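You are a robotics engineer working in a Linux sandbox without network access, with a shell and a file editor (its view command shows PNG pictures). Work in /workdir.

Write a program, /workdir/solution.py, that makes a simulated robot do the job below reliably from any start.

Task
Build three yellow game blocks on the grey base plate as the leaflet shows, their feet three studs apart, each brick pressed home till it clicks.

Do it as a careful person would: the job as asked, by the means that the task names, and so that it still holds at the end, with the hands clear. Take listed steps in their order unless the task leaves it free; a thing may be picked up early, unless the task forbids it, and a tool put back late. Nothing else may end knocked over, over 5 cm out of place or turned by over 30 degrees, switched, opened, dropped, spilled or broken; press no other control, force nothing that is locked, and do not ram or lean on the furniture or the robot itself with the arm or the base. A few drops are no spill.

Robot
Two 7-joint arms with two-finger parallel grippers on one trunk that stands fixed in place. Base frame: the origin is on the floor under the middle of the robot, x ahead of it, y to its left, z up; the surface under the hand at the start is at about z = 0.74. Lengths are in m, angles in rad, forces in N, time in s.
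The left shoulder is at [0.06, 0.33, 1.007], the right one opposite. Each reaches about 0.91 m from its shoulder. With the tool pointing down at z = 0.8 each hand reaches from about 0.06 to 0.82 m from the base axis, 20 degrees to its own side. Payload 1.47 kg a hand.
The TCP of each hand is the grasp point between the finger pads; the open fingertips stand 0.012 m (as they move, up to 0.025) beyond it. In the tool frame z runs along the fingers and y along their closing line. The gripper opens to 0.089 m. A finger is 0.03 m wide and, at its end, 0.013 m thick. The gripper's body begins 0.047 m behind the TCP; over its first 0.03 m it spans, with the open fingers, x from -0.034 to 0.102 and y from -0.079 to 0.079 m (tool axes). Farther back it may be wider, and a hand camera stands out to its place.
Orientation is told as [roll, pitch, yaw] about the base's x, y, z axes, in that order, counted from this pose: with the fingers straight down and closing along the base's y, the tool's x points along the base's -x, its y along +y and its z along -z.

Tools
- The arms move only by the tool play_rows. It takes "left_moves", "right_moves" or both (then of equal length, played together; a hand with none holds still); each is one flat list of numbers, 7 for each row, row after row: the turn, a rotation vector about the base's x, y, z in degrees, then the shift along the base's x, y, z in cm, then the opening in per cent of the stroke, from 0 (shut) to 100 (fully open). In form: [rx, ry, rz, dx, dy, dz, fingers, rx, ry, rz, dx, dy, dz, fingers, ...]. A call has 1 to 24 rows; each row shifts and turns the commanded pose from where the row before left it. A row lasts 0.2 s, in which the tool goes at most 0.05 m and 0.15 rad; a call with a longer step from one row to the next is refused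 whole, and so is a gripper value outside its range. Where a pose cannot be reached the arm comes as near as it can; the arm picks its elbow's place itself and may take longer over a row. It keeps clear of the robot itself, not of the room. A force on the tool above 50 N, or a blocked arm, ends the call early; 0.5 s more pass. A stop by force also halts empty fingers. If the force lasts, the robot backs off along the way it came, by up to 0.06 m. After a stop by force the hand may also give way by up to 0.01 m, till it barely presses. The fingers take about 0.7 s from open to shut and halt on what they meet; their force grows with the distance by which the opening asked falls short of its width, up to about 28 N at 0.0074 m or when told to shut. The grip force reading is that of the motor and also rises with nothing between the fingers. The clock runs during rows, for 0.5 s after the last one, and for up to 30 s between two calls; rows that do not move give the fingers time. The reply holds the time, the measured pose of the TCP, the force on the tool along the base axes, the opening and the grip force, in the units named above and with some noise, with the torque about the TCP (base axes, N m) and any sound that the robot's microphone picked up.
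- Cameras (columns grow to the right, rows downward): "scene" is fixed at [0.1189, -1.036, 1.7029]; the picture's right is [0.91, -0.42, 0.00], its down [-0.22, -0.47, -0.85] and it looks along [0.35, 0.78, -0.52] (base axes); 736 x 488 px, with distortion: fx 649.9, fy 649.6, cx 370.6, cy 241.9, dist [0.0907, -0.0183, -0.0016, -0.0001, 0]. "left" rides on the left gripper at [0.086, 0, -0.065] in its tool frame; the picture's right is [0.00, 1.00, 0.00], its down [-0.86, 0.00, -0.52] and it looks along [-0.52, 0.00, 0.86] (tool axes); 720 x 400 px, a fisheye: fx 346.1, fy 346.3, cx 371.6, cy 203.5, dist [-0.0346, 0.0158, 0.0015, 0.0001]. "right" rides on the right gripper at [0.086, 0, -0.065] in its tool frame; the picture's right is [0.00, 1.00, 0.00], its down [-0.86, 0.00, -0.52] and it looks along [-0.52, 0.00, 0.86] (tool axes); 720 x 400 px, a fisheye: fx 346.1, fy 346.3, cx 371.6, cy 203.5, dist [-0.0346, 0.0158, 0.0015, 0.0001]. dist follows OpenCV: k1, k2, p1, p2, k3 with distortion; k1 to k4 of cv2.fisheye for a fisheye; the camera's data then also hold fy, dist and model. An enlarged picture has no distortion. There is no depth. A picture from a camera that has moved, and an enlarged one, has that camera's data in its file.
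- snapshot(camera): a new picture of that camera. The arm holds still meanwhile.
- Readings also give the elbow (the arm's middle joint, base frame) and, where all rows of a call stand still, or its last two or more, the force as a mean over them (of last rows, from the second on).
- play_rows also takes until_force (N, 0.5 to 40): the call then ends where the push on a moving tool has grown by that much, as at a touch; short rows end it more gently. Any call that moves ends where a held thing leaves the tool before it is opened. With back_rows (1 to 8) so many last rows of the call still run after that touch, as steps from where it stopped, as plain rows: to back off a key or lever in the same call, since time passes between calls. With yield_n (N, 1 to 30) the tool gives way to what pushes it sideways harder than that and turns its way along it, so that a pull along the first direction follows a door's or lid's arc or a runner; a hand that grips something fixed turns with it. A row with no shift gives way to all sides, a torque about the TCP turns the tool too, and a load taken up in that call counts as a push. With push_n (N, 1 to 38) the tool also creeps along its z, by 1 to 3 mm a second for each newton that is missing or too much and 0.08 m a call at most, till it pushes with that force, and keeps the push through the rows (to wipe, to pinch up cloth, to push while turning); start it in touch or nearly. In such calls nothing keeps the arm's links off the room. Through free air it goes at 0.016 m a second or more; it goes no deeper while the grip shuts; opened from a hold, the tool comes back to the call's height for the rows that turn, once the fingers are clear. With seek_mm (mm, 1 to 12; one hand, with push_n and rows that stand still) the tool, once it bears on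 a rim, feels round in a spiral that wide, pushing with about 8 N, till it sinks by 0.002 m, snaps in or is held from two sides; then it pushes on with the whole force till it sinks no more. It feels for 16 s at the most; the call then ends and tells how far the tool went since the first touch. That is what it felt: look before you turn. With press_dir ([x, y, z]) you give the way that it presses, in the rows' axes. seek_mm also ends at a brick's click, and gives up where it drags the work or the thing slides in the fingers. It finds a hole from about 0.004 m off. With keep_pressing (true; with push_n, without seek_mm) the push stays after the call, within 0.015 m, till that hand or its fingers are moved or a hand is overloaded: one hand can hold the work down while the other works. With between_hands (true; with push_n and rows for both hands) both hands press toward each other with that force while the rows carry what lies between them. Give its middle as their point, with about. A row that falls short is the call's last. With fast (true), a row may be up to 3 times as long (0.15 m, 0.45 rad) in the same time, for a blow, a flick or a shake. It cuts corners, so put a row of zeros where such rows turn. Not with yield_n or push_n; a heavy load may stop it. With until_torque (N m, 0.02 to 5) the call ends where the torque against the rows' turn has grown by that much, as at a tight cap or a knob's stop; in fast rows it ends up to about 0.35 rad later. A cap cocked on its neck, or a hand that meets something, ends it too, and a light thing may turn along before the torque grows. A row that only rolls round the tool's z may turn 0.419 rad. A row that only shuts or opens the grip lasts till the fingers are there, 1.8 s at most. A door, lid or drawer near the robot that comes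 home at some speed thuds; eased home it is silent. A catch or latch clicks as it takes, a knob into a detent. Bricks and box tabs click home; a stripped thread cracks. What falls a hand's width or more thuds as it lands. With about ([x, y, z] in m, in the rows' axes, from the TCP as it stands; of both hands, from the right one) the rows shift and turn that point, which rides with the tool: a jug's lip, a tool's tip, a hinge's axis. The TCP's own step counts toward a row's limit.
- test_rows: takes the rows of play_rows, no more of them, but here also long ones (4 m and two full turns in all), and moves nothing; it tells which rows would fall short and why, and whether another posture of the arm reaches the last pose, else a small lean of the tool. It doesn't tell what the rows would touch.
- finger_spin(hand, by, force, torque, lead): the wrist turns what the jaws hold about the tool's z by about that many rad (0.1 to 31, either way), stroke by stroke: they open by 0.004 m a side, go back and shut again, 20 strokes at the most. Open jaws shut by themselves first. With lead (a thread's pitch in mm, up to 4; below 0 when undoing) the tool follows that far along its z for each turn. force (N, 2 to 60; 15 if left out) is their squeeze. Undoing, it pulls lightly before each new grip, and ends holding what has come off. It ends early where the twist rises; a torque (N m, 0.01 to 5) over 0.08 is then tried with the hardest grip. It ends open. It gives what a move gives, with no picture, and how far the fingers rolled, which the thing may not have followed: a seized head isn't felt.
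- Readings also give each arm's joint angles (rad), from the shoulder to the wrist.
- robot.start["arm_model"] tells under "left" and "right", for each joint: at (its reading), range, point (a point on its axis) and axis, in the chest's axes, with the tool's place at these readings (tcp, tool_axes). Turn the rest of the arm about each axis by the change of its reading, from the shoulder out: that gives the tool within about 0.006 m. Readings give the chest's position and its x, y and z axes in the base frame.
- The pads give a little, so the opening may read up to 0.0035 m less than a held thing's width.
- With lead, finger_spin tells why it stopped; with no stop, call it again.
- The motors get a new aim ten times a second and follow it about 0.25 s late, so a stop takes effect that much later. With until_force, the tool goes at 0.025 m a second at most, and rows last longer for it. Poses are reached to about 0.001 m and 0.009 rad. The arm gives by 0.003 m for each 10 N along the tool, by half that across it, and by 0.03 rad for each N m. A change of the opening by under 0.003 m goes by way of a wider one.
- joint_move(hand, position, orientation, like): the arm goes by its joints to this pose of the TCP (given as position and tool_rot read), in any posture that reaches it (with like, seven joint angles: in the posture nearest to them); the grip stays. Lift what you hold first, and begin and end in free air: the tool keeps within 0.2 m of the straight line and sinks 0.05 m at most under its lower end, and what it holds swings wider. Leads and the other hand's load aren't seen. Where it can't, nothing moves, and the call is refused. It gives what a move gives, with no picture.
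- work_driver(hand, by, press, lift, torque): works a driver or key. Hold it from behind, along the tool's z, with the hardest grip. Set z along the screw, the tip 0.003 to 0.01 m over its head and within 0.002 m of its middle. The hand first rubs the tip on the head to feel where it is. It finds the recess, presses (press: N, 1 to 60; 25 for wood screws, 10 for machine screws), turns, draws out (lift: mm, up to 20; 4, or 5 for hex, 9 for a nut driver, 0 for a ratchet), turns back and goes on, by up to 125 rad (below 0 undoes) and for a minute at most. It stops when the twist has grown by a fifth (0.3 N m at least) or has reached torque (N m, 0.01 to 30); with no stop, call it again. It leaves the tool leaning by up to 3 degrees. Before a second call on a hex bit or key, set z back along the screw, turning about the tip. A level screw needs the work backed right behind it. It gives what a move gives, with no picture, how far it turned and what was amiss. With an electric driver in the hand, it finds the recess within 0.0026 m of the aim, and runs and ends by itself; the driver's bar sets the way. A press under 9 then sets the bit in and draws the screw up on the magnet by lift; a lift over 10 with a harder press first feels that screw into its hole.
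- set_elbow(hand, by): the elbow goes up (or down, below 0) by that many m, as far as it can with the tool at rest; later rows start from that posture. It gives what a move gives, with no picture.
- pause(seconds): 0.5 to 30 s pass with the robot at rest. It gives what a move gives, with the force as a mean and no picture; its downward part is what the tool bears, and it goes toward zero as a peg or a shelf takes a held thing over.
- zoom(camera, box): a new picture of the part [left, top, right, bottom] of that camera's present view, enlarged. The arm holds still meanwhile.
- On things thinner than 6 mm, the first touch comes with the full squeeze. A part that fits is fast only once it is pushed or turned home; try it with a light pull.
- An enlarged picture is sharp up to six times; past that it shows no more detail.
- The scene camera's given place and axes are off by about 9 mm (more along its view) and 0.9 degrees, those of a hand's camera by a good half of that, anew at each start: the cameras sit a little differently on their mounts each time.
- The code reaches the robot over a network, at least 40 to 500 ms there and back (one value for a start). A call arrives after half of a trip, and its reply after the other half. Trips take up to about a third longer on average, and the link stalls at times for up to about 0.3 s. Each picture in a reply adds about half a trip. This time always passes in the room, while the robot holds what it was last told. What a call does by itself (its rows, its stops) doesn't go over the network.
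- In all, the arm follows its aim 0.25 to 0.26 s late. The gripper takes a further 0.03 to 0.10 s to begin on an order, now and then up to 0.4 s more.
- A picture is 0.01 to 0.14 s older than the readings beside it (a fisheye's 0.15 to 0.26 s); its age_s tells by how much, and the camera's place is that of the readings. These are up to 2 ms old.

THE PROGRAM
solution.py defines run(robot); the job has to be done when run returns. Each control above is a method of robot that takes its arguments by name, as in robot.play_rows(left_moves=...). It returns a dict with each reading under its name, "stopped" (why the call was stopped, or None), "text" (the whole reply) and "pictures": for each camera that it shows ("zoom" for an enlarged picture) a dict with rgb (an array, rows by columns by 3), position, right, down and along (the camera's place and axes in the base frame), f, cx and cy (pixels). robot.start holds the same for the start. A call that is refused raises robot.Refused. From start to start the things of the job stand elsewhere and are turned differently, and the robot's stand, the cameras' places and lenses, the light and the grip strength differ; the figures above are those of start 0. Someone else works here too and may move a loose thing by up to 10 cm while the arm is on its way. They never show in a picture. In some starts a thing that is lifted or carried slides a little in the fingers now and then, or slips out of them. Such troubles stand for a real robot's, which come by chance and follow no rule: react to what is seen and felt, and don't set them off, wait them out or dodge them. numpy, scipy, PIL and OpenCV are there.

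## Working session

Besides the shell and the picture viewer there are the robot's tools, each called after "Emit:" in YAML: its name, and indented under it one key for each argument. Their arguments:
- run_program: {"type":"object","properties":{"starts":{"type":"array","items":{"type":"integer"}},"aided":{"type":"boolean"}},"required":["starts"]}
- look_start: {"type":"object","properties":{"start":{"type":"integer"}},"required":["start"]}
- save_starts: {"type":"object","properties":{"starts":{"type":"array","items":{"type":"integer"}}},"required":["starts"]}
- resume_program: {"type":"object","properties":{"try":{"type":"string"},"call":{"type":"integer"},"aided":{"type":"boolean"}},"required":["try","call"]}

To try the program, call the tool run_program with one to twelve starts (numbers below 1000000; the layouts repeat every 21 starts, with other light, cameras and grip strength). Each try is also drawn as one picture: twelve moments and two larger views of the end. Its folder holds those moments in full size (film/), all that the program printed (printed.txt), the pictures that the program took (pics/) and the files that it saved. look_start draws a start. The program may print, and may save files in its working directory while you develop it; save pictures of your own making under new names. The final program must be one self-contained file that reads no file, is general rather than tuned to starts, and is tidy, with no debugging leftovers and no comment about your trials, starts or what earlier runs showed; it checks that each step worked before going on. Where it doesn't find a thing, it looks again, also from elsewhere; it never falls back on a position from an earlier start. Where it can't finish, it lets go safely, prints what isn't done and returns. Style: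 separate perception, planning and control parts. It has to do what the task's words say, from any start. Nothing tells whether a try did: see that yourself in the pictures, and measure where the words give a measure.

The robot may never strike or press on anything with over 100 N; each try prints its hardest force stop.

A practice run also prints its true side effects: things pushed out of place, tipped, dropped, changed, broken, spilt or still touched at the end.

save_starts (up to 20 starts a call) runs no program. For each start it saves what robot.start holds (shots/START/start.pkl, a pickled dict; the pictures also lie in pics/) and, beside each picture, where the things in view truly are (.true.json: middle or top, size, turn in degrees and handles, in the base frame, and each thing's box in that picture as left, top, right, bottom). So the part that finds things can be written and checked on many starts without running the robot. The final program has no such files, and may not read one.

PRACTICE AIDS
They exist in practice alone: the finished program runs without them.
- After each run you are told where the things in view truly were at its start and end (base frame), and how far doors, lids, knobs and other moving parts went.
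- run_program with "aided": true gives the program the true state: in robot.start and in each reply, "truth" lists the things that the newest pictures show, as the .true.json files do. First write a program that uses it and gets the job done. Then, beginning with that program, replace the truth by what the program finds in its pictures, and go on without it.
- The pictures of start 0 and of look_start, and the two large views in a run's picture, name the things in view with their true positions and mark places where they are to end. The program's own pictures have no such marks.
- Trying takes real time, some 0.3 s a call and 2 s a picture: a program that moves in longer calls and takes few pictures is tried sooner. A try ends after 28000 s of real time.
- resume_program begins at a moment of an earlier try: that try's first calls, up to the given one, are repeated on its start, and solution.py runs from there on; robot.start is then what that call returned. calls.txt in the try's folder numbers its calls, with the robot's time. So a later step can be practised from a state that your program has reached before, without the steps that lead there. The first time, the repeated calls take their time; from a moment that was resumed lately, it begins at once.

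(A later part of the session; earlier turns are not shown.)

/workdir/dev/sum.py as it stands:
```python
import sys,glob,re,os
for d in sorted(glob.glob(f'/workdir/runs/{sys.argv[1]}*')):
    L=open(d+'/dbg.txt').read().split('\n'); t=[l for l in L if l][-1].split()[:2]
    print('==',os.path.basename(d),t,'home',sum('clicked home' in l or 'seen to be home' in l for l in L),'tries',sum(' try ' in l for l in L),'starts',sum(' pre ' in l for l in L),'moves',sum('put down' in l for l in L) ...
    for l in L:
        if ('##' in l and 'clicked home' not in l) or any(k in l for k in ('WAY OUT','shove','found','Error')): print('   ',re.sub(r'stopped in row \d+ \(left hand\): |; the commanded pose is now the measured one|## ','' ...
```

Emit:
run_program:
  starts: [21,22,25,27,28,33]

```text
start 21: the program ran to its end; ended at 889 s after 668 calls; force stops 0; side effects: none; picture: runs/028_start21/film.png
truly, at the start (base frame, m): grey base plate middle [0.559, 0.072, 0.742], turned 171.0 degrees; yellow two-by-four brick middle [0.612, 0.19, 0.746], turned 73.0 degrees; yellow two-by-four brick middle [0.814, 0.152, 0.746], turned 146.0 degrees; yellow two-by-four brick middle [0.792, 0.364, 0.746], turned -117.0 degrees; yellow two-by-four brick middle [0.537, 0.373, 0.746], turned 94.0 degrees; yellow two-by-four brick middle [0.686, 0.065, 0.746], turned 114.0 degrees; yellow two-by-four brick middle [0.662, 0.328, 0.746], turned 142.0 degrees; yellow two-by-four brick middle [0.731, 0.405, 0.746], turned -18.0 degrees; yellow two-by-four brick middle [0.557, 0.262, 0.746], turned -76.0 degrees; yellow two-by-four brick middle [0.539, 0.322, 0.746], turned -122.0 degrees; yellow two-by-four brick middle [0.683, 0.388, 0.746], turned 101.0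 degrees; yellow two-by-four brick middle [0.621, 0.406, 0.746], turned -164.0 degrees; yellow two-by-four brick middle [0.722, 0.342, 0.746], turned 164.0 degrees; yellow two-by-four brick middle [0.51, 0.228, 0.746], turned 168.0 degrees; yellow two-by-four brick middle [0.677, 0.203, 0.746], turned -46.0 degrees; yellow two-by-four brick middle [0.479, 0.284, 0.746], turned -68.0 degrees
truly, at the end (base frame, m): grey base plate middle [0.598, 0.344, 0.749], turned -83.0 degrees; yellow two-by-four brick middle [0.61, 0.289, 0.757], turned 97.0 degrees; yellow two-by-four brick middle [0.814, 0.152, 0.746], turned 146.0 degrees; yellow two-by-four brick middle [0.792, 0.364, 0.746], turned -117.0 degrees; yellow two-by-four brick middle [0.537, 0.373, 0.746], turned 94.0 degrees; yellow two-by-four brick middle [0.595, 0.351, 0.755], turned 7.0 degrees; yellow two-by-four brick middle [0.587, 0.399, 0.764], turned -83.0 degrees; yellow two-by-four brick middle [0.731, 0.405, 0.746], turned -18.0 degrees; yellow two-by-four brick middle [0.597, 0.335, 0.755], turned 7.0 degrees; yellow two-by-four brick middle [0.578, 0.318, 0.753], turned -176.0 degrees; yellow two-by-four brick middle [0.683, 0.388, 0.746], turned 101.0 degrees; yellow two-by-four brick middle [0.622, 0.406, 0.746], turned -164.0 degrees; yellow two-by-four brick middle [0.594, 0.343, 0.764], turned 7.0 degrees; yellow two-by-four brick middle [0.597, 0.4, 0.757], turned -83.0 degrees; yellow two-by-four brick middle [0.582, 0.398, 0.753], turned -83.0 degrees; yellow two-by-four brick middle [0.595, 0.287, 0.753], turned -83.0 degrees
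Brick 8 may not be home.
Not done: 8 of the 15 bricks are not on the plate.

start 22: the program ran to its end; ended at 1138 s after 742 calls; force stops 0; side effects: none; picture: runs/028_start22/film.png
truly, at the start (base frame, m): grey base plate middle [0.534, 0.307, 0.742], turned 88.0 degrees; yellow two-by-four brick middle [0.565, 0.434, 0.746], turned 155.0 degrees; yellow two-by-four brick middle [0.6, 0.324, 0.746], turned -33.0 degrees; yellow two-by-four brick middle [0.748, 0.443, 0.746], turned -153.0 degrees; yellow two-by-four brick middle [0.745, 0.337, 0.746], turned 20.0 degrees; yellow two-by-four brick middle [0.706, 0.276, 0.746], turned 48.0 degrees; yellow two-by-four brick middle [0.551, 0.184, 0.746], turned 101.0 degrees; yellow two-by-four brick middle [0.693, 0.463, 0.746], turned 129.0 degrees; yellow two-by-four brick middle [0.634, 0.244, 0.746], turned 49.0 degrees; yellow two-by-four brick middle [0.506, 0.442, 0.746], turned 7.0 degrees; yellow two-by-four brick middle [0.513, 0.53, 0.746], turned -169.0 degrees; yellow two-by-four brick middle [0.761, 0.523, 0.746], turned -1.0 degrees; yellow two-by-four brick middle [0.668, 0.394, 0.746], turned -1.0 degrees; yellow two-by-four brick middle [0.45, 0.306, 0.746], turned 56.0 degrees; yellow two-by-four brick middle [0.426, 0.411, 0.746], turned 71.0 degrees; yellow two-by-four brick middle [0.649, 0.313, 0.746], turned 67.0 degrees
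truly, at the end (base frame, m): grey base plate middle [0.525, 0.307, 0.742], turned 88.0 degrees; yellow two-by-four brick middle [0.523, 0.251, 0.758], turned 88.0 degrees; yellow two-by-four brick middle [0.515, 0.252, 0.749], turned 88.0 degrees; yellow two-by-four brick middle [0.523, 0.251, 0.778], turned -92.0 degrees; yellow two-by-four brick middle [0.527, 0.363, 0.768], turned 88.0 degrees; yellow two-by-four brick middle [0.525, 0.307, 0.768], turned -2.0 degrees; yellow two-by-four brick middle [0.526, 0.315, 0.749], turned 178.0 degrees; yellow two-by-four brick middle [0.523, 0.251, 0.768], turned 88.0 degrees; yellow two-by-four brick middle [0.519, 0.364, 0.749], turned 88.0 degrees; yellow two-by-four brick middle [0.535, 0.363, 0.749], turned 88.0 degrees; yellow two-by-four brick middle [0.525, 0.307, 0.778], turned 178.0 degrees; yellow two-by-four brick middle [0.527, 0.363, 0.778], turned 88.0 degrees; yellow two-by-four brick middle [0.527, 0.363, 0.758], turned 88.0 degrees; yellow two-by-four brick middle [0.525, 0.299, 0.749], turned -2.0 degrees; yellow two-by-four brick middle [0.531, 0.251, 0.749], turned 88.0 degrees; yellow two-by-four brick middle [0.525, 0.307, 0.758], turned -2.0 degrees
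Brick 6 may not be home.
Brick 6 is seen to be home.
The blocks' tops are 0.1, 0.1, 0.1 mm from their places.
All three blocks are built.

start 25: the program ran to its end; ended at 1078 s after 797 calls; force stops 1, the hardest at 50 N; side effects: none; picture: runs/028_start25/film.png
truly, at the start (base frame, m): grey base plate middle [0.407, 0.287, 0.742], turned 76.0 degrees; yellow two-by-four brick middle [0.678, 0.193, 0.746], turned -87.0 degrees; yellow two-by-four brick middle [0.597, 0.286, 0.746], turned 150.0 degrees; yellow two-by-four brick middle [0.577, 0.205, 0.746], turned 43.0 degrees; yellow two-by-four brick middle [0.495, 0.165, 0.746], turned -58.0 degrees; yellow two-by-four brick middle [0.481, 0.447, 0.746], turned 53.0 degrees; yellow two-by-four brick middle [0.617, 0.148, 0.746], turned 90.0 degrees; yellow two-by-four brick middle [0.416, 0.122, 0.746], turned 123.0 degrees; yellow two-by-four brick middle [0.689, 0.359, 0.746], turned 150.0 degrees; yellow two-by-four brick middle [0.555, 0.437, 0.746], turned 136.0 degrees; yellow two-by-four brick middle [0.391, 0.481, 0.746], turned -7.0 degrees; yellow two-by-four brick middle [0.489, 0.222, 0.746], turned -50.0 degrees; yellow two-by-four brick middle [0.541, 0.299, 0.746], turned 46.0 degrees; yellow two-by-four brick middle [0.675, 0.29, 0.746], turned 175.0 degrees; yellow two-by-four brick middle [0.499, 0.394, 0.746], turned -97.0 degrees; yellow two-by-four brick middle [0.501, 0.111, 0.746], turned 63.0 degrees
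truly, at the end (base frame, m): grey base plate middle [0.407, 0.282, 0.742], turned 77.0 degrees; yellow two-by-four brick middle [0.42, 0.336, 0.768], turned -103.0 degrees; yellow two-by-four brick middle [0.427, 0.335, 0.749], turned -103.0 degrees; yellow two-by-four brick middle [0.394, 0.227, 0.758], turned 77.0 degrees; yellow two-by-four brick middle [0.409, 0.29, 0.749], turned -13.0 degrees; yellow two-by-four brick middle [0.407, 0.282, 0.778], turned -13.0 degrees; yellow two-by-four brick middle [0.407, 0.282, 0.768], turned 167.0 degrees; yellow two-by-four brick middle [0.412, 0.338, 0.749], turned 77.0 degrees; yellow two-by-four brick middle [0.394, 0.227, 0.768], turned 77.0 degrees; yellow two-by-four brick middle [0.394, 0.227, 0.778], turned 77.0 degrees; yellow two-by-four brick middle [0.42, 0.336, 0.778], turned 77.0 degrees; yellow two-by-four brick middle [0.405, 0.274, 0.749], turned -13.0 degrees; yellow two-by-four brick middle [0.386, 0.229, 0.749], turned 77.0 degrees; yellow two-by-four brick middle [0.42, 0.336, 0.758], turned -103.0 degrees; yellow two-by-four brick middle [0.402, 0.225, 0.749], turned -103.0 degrees; yellow two-by-four brick middle [0.407, 0.282, 0.758], turned -13.0 degrees
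The blocks' tops are 0.2, 0.1, 0.3 mm from their places.
All three blocks are built.

start 27: the program ran to its end; ended at 1242 s after 782 calls; force stops 0; side effects: none; picture: runs/028_start27/film.png
truly, at the start (base frame, m): grey base plate middle [0.474, 0.332, 0.742], turned -36.0 degrees; yellow two-by-four brick middle [0.66, 0.215, 0.746], turned 137.0 degrees; yellow two-by-four brick middle [0.641, 0.165, 0.746], turned 12.0 degrees; yellow two-by-four brick middle [0.713, 0.285, 0.746], turned 165.0 degrees; yellow two-by-four brick middle [0.636, 0.492, 0.746], turned 91.0 degrees; yellow two-by-four brick middle [0.586, 0.334, 0.746], turned 139.0 degrees; yellow two-by-four brick middle [0.431, 0.485, 0.746], turned 98.0 degrees; yellow two-by-four brick middle [0.527, 0.55, 0.746], turned 169.0 degrees; yellow two-by-four brick middle [0.644, 0.334, 0.746], turned 78.0 degrees; yellow two-by-four brick middle [0.7, 0.468, 0.746], turned -33.0 degrees; yellow two-by-four brick middle [0.522, 0.142, 0.746], turned -56.0 degrees; yellow two-by-four brick middle [0.501, 0.187, 0.746], turned -179.0 degrees; yellow two-by-four brick middle [0.719, 0.154, 0.746], turned -140.0 degrees; yellow two-by-four brick middle [0.445, 0.438, 0.746], turned -28.0 degrees; yellow two-by-four brick middle [0.477, 0.231, 0.746], turned 15.0 degrees; yellow two-by-four brick middle [0.624, 0.389, 0.746], turned -43.0 degrees
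truly, at the end (base frame, m): grey base plate middle [0.48, 0.335, 0.742], turned -41.0 degrees; yellow two-by-four brick middle [0.474, 0.341, 0.749], turned 49.0 degrees; yellow two-by-four brick middle [0.437, 0.372, 0.758], turned -41.0 degrees; yellow two-by-four brick middle [0.48, 0.335, 0.758], turned -131.0 degrees; yellow two-by-four brick middle [0.522, 0.299, 0.778], turned 139.0 degrees; yellow two-by-four brick middle [0.517, 0.293, 0.749], turned 139.0 degrees; yellow two-by-four brick middle [0.437, 0.372, 0.768], turned 139.0 degrees; yellow two-by-four brick middle [0.437, 0.372, 0.778], turned 139.0 degrees; yellow two-by-four brick middle [0.522, 0.299, 0.758], turned 139.0 degrees; yellow two-by-four brick middle [0.522, 0.299, 0.768], turned -41.0 degrees; yellow two-by-four brick middle [0.48, 0.335, 0.778], turned 49.0 degrees; yellow two-by-four brick middle [0.432, 0.366, 0.749], turned 139.0 degrees; yellow two-by-four brick middle [0.48, 0.335, 0.768], turned -131.0 degrees; yellow two-by-four brick middle [0.527, 0.305, 0.749], turned 139.0 degrees; yellow two-by-four brick middle [0.486, 0.33, 0.749], turned 49.0 degrees; yellow two-by-four brick middle [0.443, 0.378, 0.749], turned -41.0 degrees
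The blocks' tops are 0.2, 0.1, 0.3 mm from their places.
All three blocks are built.

start 28: the program ran to its end; ended at 1207 s after 834 calls; force stops 1, the hardest at 50 N; side effects: none; picture: runs/028_start28/film.png
truly, at the start (base frame, m): grey base plate middle [0.536, 0.332, 0.742], turned 91.0 degrees; yellow two-by-four brick middle [0.599, 0.202, 0.746], turned -159.0 degrees; yellow two-by-four brick middle [0.6, 0.357, 0.746], turned 77.0 degrees; yellow two-by-four brick middle [0.659, 0.389, 0.746], turned -117.0 degrees; yellow two-by-four brick middle [0.742, 0.534, 0.746], turned 20.0 degrees; yellow two-by-four brick middle [0.679, 0.476, 0.746], turned -176.0 degrees; yellow two-by-four brick middle [0.455, 0.15, 0.746], turned -77.0 degrees; yellow two-by-four brick middle [0.447, 0.267, 0.746], turned -18.0 degrees; yellow two-by-four brick middle [0.493, 0.471, 0.746], turned 11.0 degrees; yellow two-by-four brick middle [0.667, 0.264, 0.746], turned -42.0 degrees; yellow two-by-four brick middle [0.515, 0.522, 0.746], turned -41.0 degrees; yellow two-by-four brick middle [0.762, 0.467, 0.746], turned -28.0 degrees; yellow two-by-four brick middle [0.693, 0.15, 0.746], turned -67.0 degrees; yellow two-by-four brick middle [0.599, 0.281, 0.746], turned 165.0 degrees; yellow two-by-four brick middle [0.678, 0.314, 0.746], turned 88.0 degrees; yellow two-by-four brick middle [0.736, 0.299, 0.746], turned 43.0 degrees
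truly, at the end (base frame, m): grey base plate middle [0.527, 0.331, 0.742], turned 93.0 degrees; yellow two-by-four brick middle [0.527, 0.339, 0.749], turned -177.0 degrees; yellow two-by-four brick middle [0.528, 0.323, 0.749], turned 3.0 degrees; yellow two-by-four brick middle [0.532, 0.388, 0.749], turned 93.0 degrees; yellow two-by-four brick middle [0.742, 0.534, 0.746], turned 20.0 degrees; yellow two-by-four brick middle [0.53, 0.276, 0.768], turned -87.0 degrees; yellow two-by-four brick middle [0.527, 0.331, 0.768], turned 3.0 degrees; yellow two-by-four brick middle [0.516, 0.387, 0.749], turned 93.0 degrees; yellow two-by-four brick middle [0.538, 0.276, 0.749], turned 93.0 degrees; yellow two-by-four brick middle [0.527, 0.331, 0.758], turned 3.0 degrees; yellow two-by-four brick middle [0.527, 0.331, 0.778], turned -177.0 degrees; yellow two-by-four brick middle [0.53, 0.276, 0.778], turned -87.0 degrees; yellow two-by-four brick middle [0.524, 0.387, 0.768], turned 93.0 degrees; yellow two-by-four brick middle [0.522, 0.275, 0.749], turned -87.0 degrees; yellow two-by-four brick middle [0.524, 0.387, 0.758], turned 93.0 degrees; yellow two-by-four brick middle [0.53, 0.276, 0.758], turned 93.0 degrees
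Brick 14 may not be home.
Not done: 1 of the 15 bricks are not on the plate.

start 33: the program ran to its end; ended at 1160 s after 887 calls; force stops 2, the hardest at 50 N; side effects: none; picture: runs/028_start33/film.png
truly, at the start (base frame, m): grey base plate middle [0.587, 0.267, 0.742], turned 87.0 degrees; yellow two-by-four brick middle [0.702, 0.205, 0.746], turned 101.0 degrees; yellow two-by-four brick middle [0.629, 0.404, 0.746], turned 123.0 degrees; yellow two-by-four brick middle [0.503, 0.392, 0.746], turned -91.0 degrees; yellow two-by-four brick middle [0.513, 0.288, 0.746], turned 66.0 degrees; yellow two-by-four brick middle [0.622, 0.099, 0.746], turned -124.0 degrees; yellow two-by-four brick middle [0.727, 0.395, 0.746], turned 160.0 degrees; yellow two-by-four brick middle [0.714, 0.337, 0.746], turned -12.0 degrees; yellow two-by-four brick middle [0.722, 0.46, 0.746], turned -21.0 degrees; yellow two-by-four brick middle [0.699, 0.098, 0.746], turned -109.0 degrees; yellow two-by-four brick middle [0.654, 0.296, 0.746], turned 37.0 degrees; yellow two-by-four brick middle [0.559, 0.092, 0.746], turned 95.0 degrees; yellow two-by-four brick middle [0.556, 0.44, 0.746], turned -149.0 degrees; yellow two-by-four brick middle [0.671, 0.502, 0.746], turned -177.0 degrees; yellow two-by-four brick middle [0.77, 0.274, 0.746], turned -36.0 degrees; yellow two-by-four brick middle [0.656, 0.344, 0.746], turned -159.0 degrees
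truly, at the end (base frame, m): grey base plate middle [0.577, 0.259, 0.742], turned 86.0 degrees; yellow two-by-four brick middle [0.574, 0.204, 0.758], turned 86.0 degrees; yellow two-by-four brick middle [0.577, 0.259, 0.778], turned 176.0 degrees; yellow two-by-four brick middle [0.577, 0.251, 0.749], turned -4.0 degrees; yellow two-by-four brick middle [0.574, 0.204, 0.768], turned -94.0 degrees; yellow two-by-four brick middle [0.581, 0.315, 0.758], turned 86.0 degrees; yellow two-by-four brick middle [0.582, 0.203, 0.749], turned 86.0 degrees; yellow two-by-four brick middle [0.574, 0.204, 0.778], turned -94.0 degrees; yellow two-by-four brick middle [0.581, 0.315, 0.768], turned -94.0 degrees; yellow two-by-four brick middle [0.566, 0.204, 0.749], turned 86.0 degrees; yellow two-by-four brick middle [0.577, 0.259, 0.768], turned 176.0 degrees; yellow two-by-four brick middle [0.589, 0.315, 0.749], turned -94.0 degrees; yellow two-by-four brick middle [0.581, 0.315, 0.778], turned -94.0 degrees; yellow two-by-four brick middle [0.577, 0.259, 0.758], turned -4.0 degrees; yellow two-by-four brick middle [0.573, 0.316, 0.749], turned -94.0 degrees; pin cap middle [0.61, 0.032, 0.752], turned 90.0 degrees
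Brick 11 may not be home.
Brick 11 is seen to be home.
Brick 12 may not be home.
The blocks' tops are 0.1, 0.2, 0.0 mm from their places.
All three blocks are built.
```

```bash
cd /workdir; ls; ls dev; ls runs | tail -20; wc -l dev/f[0-9]*.py; python3 dev/sum.py 028 2>&1 | head -80
```

```text
dev
pics
runs
shots
solution.py
start0
_a.py
_state.py
_x.py
build.sh
buildx.sh
cal.pkl
cal7.pkl
calls.py
ctl0.py
exp_lib.py
f1_geom.py
f2_view.py
f3a_room.py
f3b_find.py
f3c_plate.py
f3d_scene.py
f3e_stray.py
f4a_kin.py
f4b_plan.py
f4c_pick.py
f5_ctl.py
f6a_scout.py
f6b_hands.py
f7_job.py
fake.py
harness.py
lib.py
mk.sh
mkres.py
old_job.py
p_geom.py
p_view.py
replay.py
sum.py
t2.py
t_bias.py
t_cal.py
t_cal2.py
t_held.py
t_leaf.py
t_plan.py
t_q.py
t_route.py
t_stray.py
t_tmp.py
util.py
x_arm.py
x_dbg.py
x_drop.py
x_survey.py
021_start11
021_start12
021_start14
021_start15
021_start16
021_start4
021_start6
022_start7
023_start7
024_start7
025_start7
026_start0
026_start3
027_start3
028_start21
028_start22
028_start25
028_start27
028_start28
028_start33
   213 dev/f1_geom.py
   272 dev/f2_view.py
    79 dev/f3a_room.py
   115 dev/f3b_find.py
    93 dev/f3c_plate.py
    90 dev/f3d_scene.py
   108 dev/f3e_stray.py
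    93 dev/f4a_kin.py
   169 dev/f4b_plan.py
   205 dev/f4c_pick.py
   147 dev/f5_ctl.py
   204 dev/f6a_scout.py
   245 dev/f6b_hands.py
   142 dev/f7_job.py
  2175 total
== 028_start21 ['668/137', '889s'] home 7 tries 37 starts 8 moves 0 stops 0
    388/71 460s Brick 8 may not be home.
    415/77 504s Setback at brick 8: the brick met something on the way down.
    441/83 541s Setback at brick 8: the plate is not found from close.
    465/89 578s Setback at brick 8: the plate is not found from close.
    489/95 615s Setback at brick 8: the plate is not found from close.
    513/101 651s Setback at brick 8: the plate is not found from close.
    537/107 687s Setback at brick 8: the plate is not found from close.
    561/113 724s Setback at brick 8: the plate is not found from close.
    587/119 763s Setback at brick 8: the plate is not found from close.
    611/125 800s Setback at brick 8: the plate is not found from close.
    635/131 836s Setback at brick 8: the plate is not found from close.
    661/137 876s Setback at brick 8: the plate is not found from close.
    668/137 889s Not done: 8 of the 15 bricks are not on the plate.
== 028_start22 ['742/134', '1138s'] home 15 tries 62 starts 15 moves 2 stops 0
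    81/17 135s Setback at brick 2: the brick is not where it was.
    307/59 471s Brick 6 may not be home.
    320/62 495s    found True [538.19 363.83 747.77] tilt 0
    320/62 495s Brick 6 is seen to be home.
    739/134 1130s The blocks' tops are 0.1, 0.1, 0.1 mm from their places.
    742/134 1138s All three blocks are built.
== 028_start25 ['797/140', '1078s'] home 15 tries 79 starts 15 moves 3 stops 1
    794/140 1068s The blocks' tops are 0.2, 0.1, 0.3 mm from their places.
    797/140 1078s All three blocks are built.
== 028_start27 ['782/138', '1242s'] home 15 tries 67 starts 15 moves 4 stops 0
    162/30 247s Setback at brick 3: the fingers did not close on the brick as planned.
    779/138 1229s The blocks' tops are 0.2, 0.1, 0.3 mm from their places.
    782/138 1242s All three blocks are built.
== 028_start28 ['834/164', '1207s'] home 14 tries 53 starts 14 moves 4 stops 1
    679/119 942s Brick 14 may not be home.
    690/122 959s    found True [528.05 332.63 777.97] tilt 2
    701/124 979s Setback at brick 15: a brick can be neither gripped nor shoved.
    717/128 1006s Setback at brick 15: a brick can be neither gripped nor shoved.
    733/132 1032s Setback at brick 15: a brick can be neither gripped nor shoved.
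    745/136 1053s Setback at brick 15: a brick can be neither gripped nor shoved.
    757/140 1072s Setback at brick 15: a brick can be neither gripped nor shoved.
    769/144 1092s Setback at brick 15: a brick can be neither gripped nor shoved.
    781/148 1111s Setback at brick 15: a brick can be neither gripped nor shoved.
    793/152 1130s Setback at brick 15: a brick can be neither gripped nor shoved.
    809/156 1158s Setback at brick 15: a brick can be neither gripped nor shoved.
    821/160 1179s Setback at brick 15: a brick can be neither gripped nor shoved.
    833/164 1200s Setback at brick 15: a brick can be neither gripped nor shoved.
    834/164 1207s Not done: 1 of the 15 bricks are not on the plate.
== 028_start33 ['887/163', '1160s'] home 15 tries 56 starts 16 moves 8 stops 2
    87/18 118s Setback at brick 2: the held thing left the tool.
    116/25 162s    found True [579.19 261.1  749.41] tilt 1
    190/39 256s Setback at brick 4: the brick is not where it was.
    558/102 706s Brick 11 may not be home.
    569/105 722s    found True [580.67 269.31 766.78] tilt 0
    569/105 722s Brick 11 is seen to be home.
    639/117 804s Brick 12 may not be home.
    652/120 824s    found True [584.26 325.18 768.66] tilt 1
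    718/131 917s Setback at brick 13: the held thing left the tool.
    884/163 1148s The blocks' tops are 0.1, 0.2, 0.0 mm from their places.
    887/163 1160s All three blocks are built.
```

```bash
cd /workdir; cat dev/f6a_scout.py
```

```text
class Crew:
    """What all steps of the work share: the arm, the scene, the planners, and getting about."""

    def __init__(self, arm, scene, planner, picker):
        self.arm, self.scene, self.planner, self.picker = arm, scene, planner, picker
        self.kinematics = planner.kinematics

    def travel(self, goal, opening=None, below=None):
        """Go to goal above everything on the table; below is where the hand is to sink to afterwards."""
        arm, hold = self.arm, self.scene.hold
        width = max(arm.width, opening or 0.0)
        legs = self.planner.route(arm.tool, arm.joints, goal, width, below)
        if legs is None:
            dbg('WAY OUT', arm.joints, fmt(goal))  # dbg
            arm.drive(self.planner.way_out(arm.tool, width))
            legs = self.planner.route(arm.tool, arm.joints, goal, width, below)
        if legs is None:
            self.picker.failed.append(goal if below is None else below)
            raise Setback("no way leads to the next pose")
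        arm.drive(legs, opening)
        if hold is not None and abs(arm.width - hold.span) > 0.004:
            raise Setback("the brick has slipped out")


class Scout(Crew):
    """Takes the camera to where it is needed, and keeps the scene up to date."""

    CALIBRATION_VIEWS = np.radians([(-100, -15), (-140, 20), (-180, -15), (-220, 25), (-260, -15), (-280, 15)])
    ROUND_VIEWS = np.radians([(-90, 0), (-180, -15), (-270, 0)])

    calibrated = False
    surveys = 0

    def unfold(self, view):
        """Find the wall, beginning with view, and bring the arm into its posture for the work."""
        arm, kinematics = self.arm, self.kinematics
        corner = BorderFinder([view], NOMINAL_TABLE_Z).corner()
        for shift in ((0.06, -0.06, 0.0), (-0.1, -0.04, 0.04), (0.04, 0.1, -0.04)):
            if corner is None:
                arm.follow([arm.tool, pose(shift) @ arm.tool])
                corner = BorderFinder([arm.look()], NOMINAL_TABLE_Z).corner()
        if corner is None:
            raise Setback("the table's corner is not in sight")
        wall, front = corner
        self.scene.room = Room(wall, front, Border(front.point + (0.38, 0), np.array([-1.0, 0.0])),
                               Border(wall.point - (0, 0.44), np.array([0.0, 1.0])))
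        arm.settle_at(kinematics.chain(kinematics.UNFOLDING)[0], kinematics.UNFOLDING)
        first = self.planner.survey_poses()[0]
        arm.settle_at(first, kinematics.posture(first))

    def take_stock(self):
        """Look over the whole work area, and find the plate and the loose bricks."""
        arm, scene = self.arm, self.scene
        poses = self.planner.survey_poses((0.0, -0.05, 0.04)[self.surveys % 3])
        self.surveys += 1
        views = []
        for tool in sorted(poses, key=lambda T: T[1, 3], reverse=arm.tool[1, 3] > poses[1][1, 3]):
            self.travel(tool, STROKE if scene.hold is None else None)
            views.append(arm.look())
        if not self.calibrated:
            self.note_room(views)
        guess = PlateFinder.search(scene, views)
        if guess is None:
            raise Setback("the plate is not in sight")
        if self.calibrated:
            self.locate_plate(guess)
        else:
            self.calibrate(guess)
            for view in views:
                view.mount = arm.mount
            self.note_room(views)
            self.calibrated = True
        scene.loose = []
        for view in views:
            scene.note_bricks(view)
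        dbg('stock', len(scene.loose), 'unsure', sum(not b.sure for b in scene.loose), 'unaccounted', scene.unaccounted(), fmt(scene.plate))  # dbg
        if scene.unaccounted() > 0:
            scene.loose.append(Brick(scene.plate, sure=False))
        scene.stale = False

    def note_room(self, views):
        room = BorderFinder(views, self.scene.table_z).room()
        if room is None:
            raise Setback("the borders of the work area are not in sight")
        self.scene.room = room

    def calibrate(self, plate):
        """Find how the camera sits on the hand, from pictures of the plate all round."""
        arm, scene = self.arm, self.scene
        sightings, mount, misfit = [], NOMINAL_MOUNT, 0.0
        for yaw, lean in self.CALIBRATION_VIEWS:
            tool = self.planner.viewpoint(plate[:3, 3], yaw, lean, 0.19)
            if tool is None:
                continue
            self.travel(tool)
            view = arm.zoom(plate[:3, 3], 0.09)
            view.mount = mount
            seen = PlateFinder(scene, view).find(plate, calibrated=False)
            if seen is not None:
                sightings.append((view, seen))
                mount, plate, misfit = calibrate(sightings, NOMINAL_TABLE_Z)
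        dbg('cal', len(sightings), misfit, fmt(inverse(NOMINAL_MOUNT) @ mount), fmt(plate))  # dbg
        if len(sightings) < 4 or misfit > 0.001:
            raise Setback("the pictures of the plate do not agree")
        arm.mount, scene.plate, scene.table_z, scene.slack = mount, plate, plate[2, 3], 0.002

    def locate_plate(self, guess):
        """Find the plate from close; what is built on it tells its ends apart."""
        arm, scene = self.arm, self.scene
        guess = guess @ flat_pose(0, 0, 0, np.pi * round(wrap(yaw_of(scene.plate) - yaw_of(guess)) / np.pi))
        for swing in (0.0, 1.2, -2.4):
            tool = self.planner.viewpoint(guess[:3, 3], yaw_of(arm.tool) + swing, 0.25, 0.21)
            if tool is None:
                continue
            self.travel(tool)
            view = arm.zoom(guess[:3, 3], 0.1)
            finder = PlateFinder(scene, view, scene.held_boxes(view, 0.004))
            found = [T for T in map(finder.find, (guess, guess @ flat_pose(0, 0, 0, np.pi))) if T is not None]
            dbg('   located', [round(finder.outline(T).quality(T), 3) for T in found], fmt(guess))  # dbg
            if found:
                scene.plate = max(found, key=lambda T: finder.outline(T).quality(T) + 0.01 * (T is found[0]))
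                return
        raise Setback("the plate is not found from close")

    def note_plate(self, view, boxes=(), wide=False):
        """Follow the plate, which is loose on the table."""
        finder = PlateFinder(self.scene, view, boxes)
        plate = finder.find(self.scene.plate) if wide else finder.follow(self.scene.plate)
        if plate is None:
            raise Setback("the plate is not where it was")
        dbg('   plate q %.2f' % finder.outline(plate).quality(plate), fmt(inverse(self.scene.plate) @ plate), len(finder.outline(plate)))  # dbg
        self.scene.plate = plate

    def note_bricks(self, view):
        """Follow the loose bricks; more of them than there can be means that something was moved."""
        before = self.scene.unaccounted()
        self.scene.note_bricks(view)
        if self.scene.unaccounted() < min(0, before):
            raise Setback("a brick has turned up in a new place")

    def look_round(self, point, radius):
        """Enlarged views of point from three sides; if they show the plate, they are levelled by it."""
        arm, scene, views = self.arm, self.scene, []
        backward = arm.joints[6] < 0
        for yaw, lean in self.ROUND_VIEWS[::-1] if backward else self.ROUND_VIEWS:
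            tool = self.planner.viewpoint(point, yaw, lean, 0.1 + radius)
            if tool is not None:
                self.travel(tool, STROKE)
                views.append(arm.zoom(point, radius))
        if len(views) < 2:
            raise Setback("a place cannot be seen from two sides")
        if scene.plate_gap(point) < 0.03:
            self.note_plate(views[-1], wide=True)
            outlines = [PlateFinder(scene, view).outline(scene.plate) for view in views]
            plate = fit_pose([outline for outline in outlines if len(outline)], scene.plate, LEVEL)
            dbg('   level', fmt(inverse(scene.plate) @ plate))  # dbg
            for view in views:
                view.tool = lifted(view.tool, scene.table_z - plate[2, 3])
            scene.plate = lifted(plate, scene.table_z - plate[2, 3])
        return views

    def examine(self, doubt):
        """Replace what is unsure around doubt by the bricks that are there; gives those that lie amiss."""
        scene, point = self.scene, doubt.middle
        radius = 0.1 if apart(doubt.pose, scene.plate) < 0.003 else 0.06
        views = self.look_round(point, radius + 0.01) if scene.unaccounted() > 0 else []
        scene.loose = [brick for brick in scene.loose if brick.sure or apart(brick.pose, doubt.pose) > radius / 2]
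        amiss = []
        for brick in StrayFinder(scene, views, point, radius).bricks(scene.unaccounted()):
            dbg('   found', brick.sure, brick.middle * 1000, 'tilt %.0f' % np.degrees(np.arccos(min(1, brick.pose[2, 2]))))  # dbg
            if brick.sure and scene.is_upright(brick):
                brick.pose = flat_pose(*brick.pose[:2, 3], scene.table_z, yaw_of(brick.pose))
            else:
                amiss.append(brick)
            scene.loose.append(brick)
        return amiss

    def seating_error(self, seat, height=None):
        """How far a brick is off its seat (x, y, z, yaw), or None if it is not seen there.

        The brick is the held one, or else one at that height over the seat.
        """
        scene = self.scene
        view = self.arm.zoom((scene.plate @ seat)[:3, 3], 0.04)
        guess = view.tool @ scene.hold.pose if height is None else lifted(scene.plate @ seat, height)
        self.note_plate(view, [BRICK_SHAPE.box(guess, 0.0015, studs=True)])
        brick, quality = fit_brick(view, flat_pose(*guess[:3, 3], yaw_of(guess)), scene.built_boxes(), 0.0012)
        dbg('   seat q %.2f' % quality, fmt(inverse(scene.plate @ seat) @ brick), 'guess', fmt(inverse(scene.plate @ seat) @ guess))  # dbg
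        return flat_error(scene.plate @ seat, brick) if quality > GOOD_FIT else None

    def tower_errors(self):
        """How far the top brick of each block is from its place, as seen from all round."""
        scene = self.scene
        views = self.look_round(scene.plate[:3, 3] + UP * 0.02, 0.1)
        errors = []
        for slot in scene.built[-3:]:
            outlines = [Outline(view, scene.plate @ slot, ONE_BRICK, scene.built_boxes(-0.0002)) for view in views]
            outlines = [outline for outline in outlines if len(outline)]
            top = fit_pose(outlines, scene.plate @ slot, ANYHOW)
            seen = np.mean([brick_quality(outline, top) for outline in outlines]) > GOOD_FIT
            errors.append(apart(top, scene.plate @ slot) if seen else np.inf)
        return errors
```

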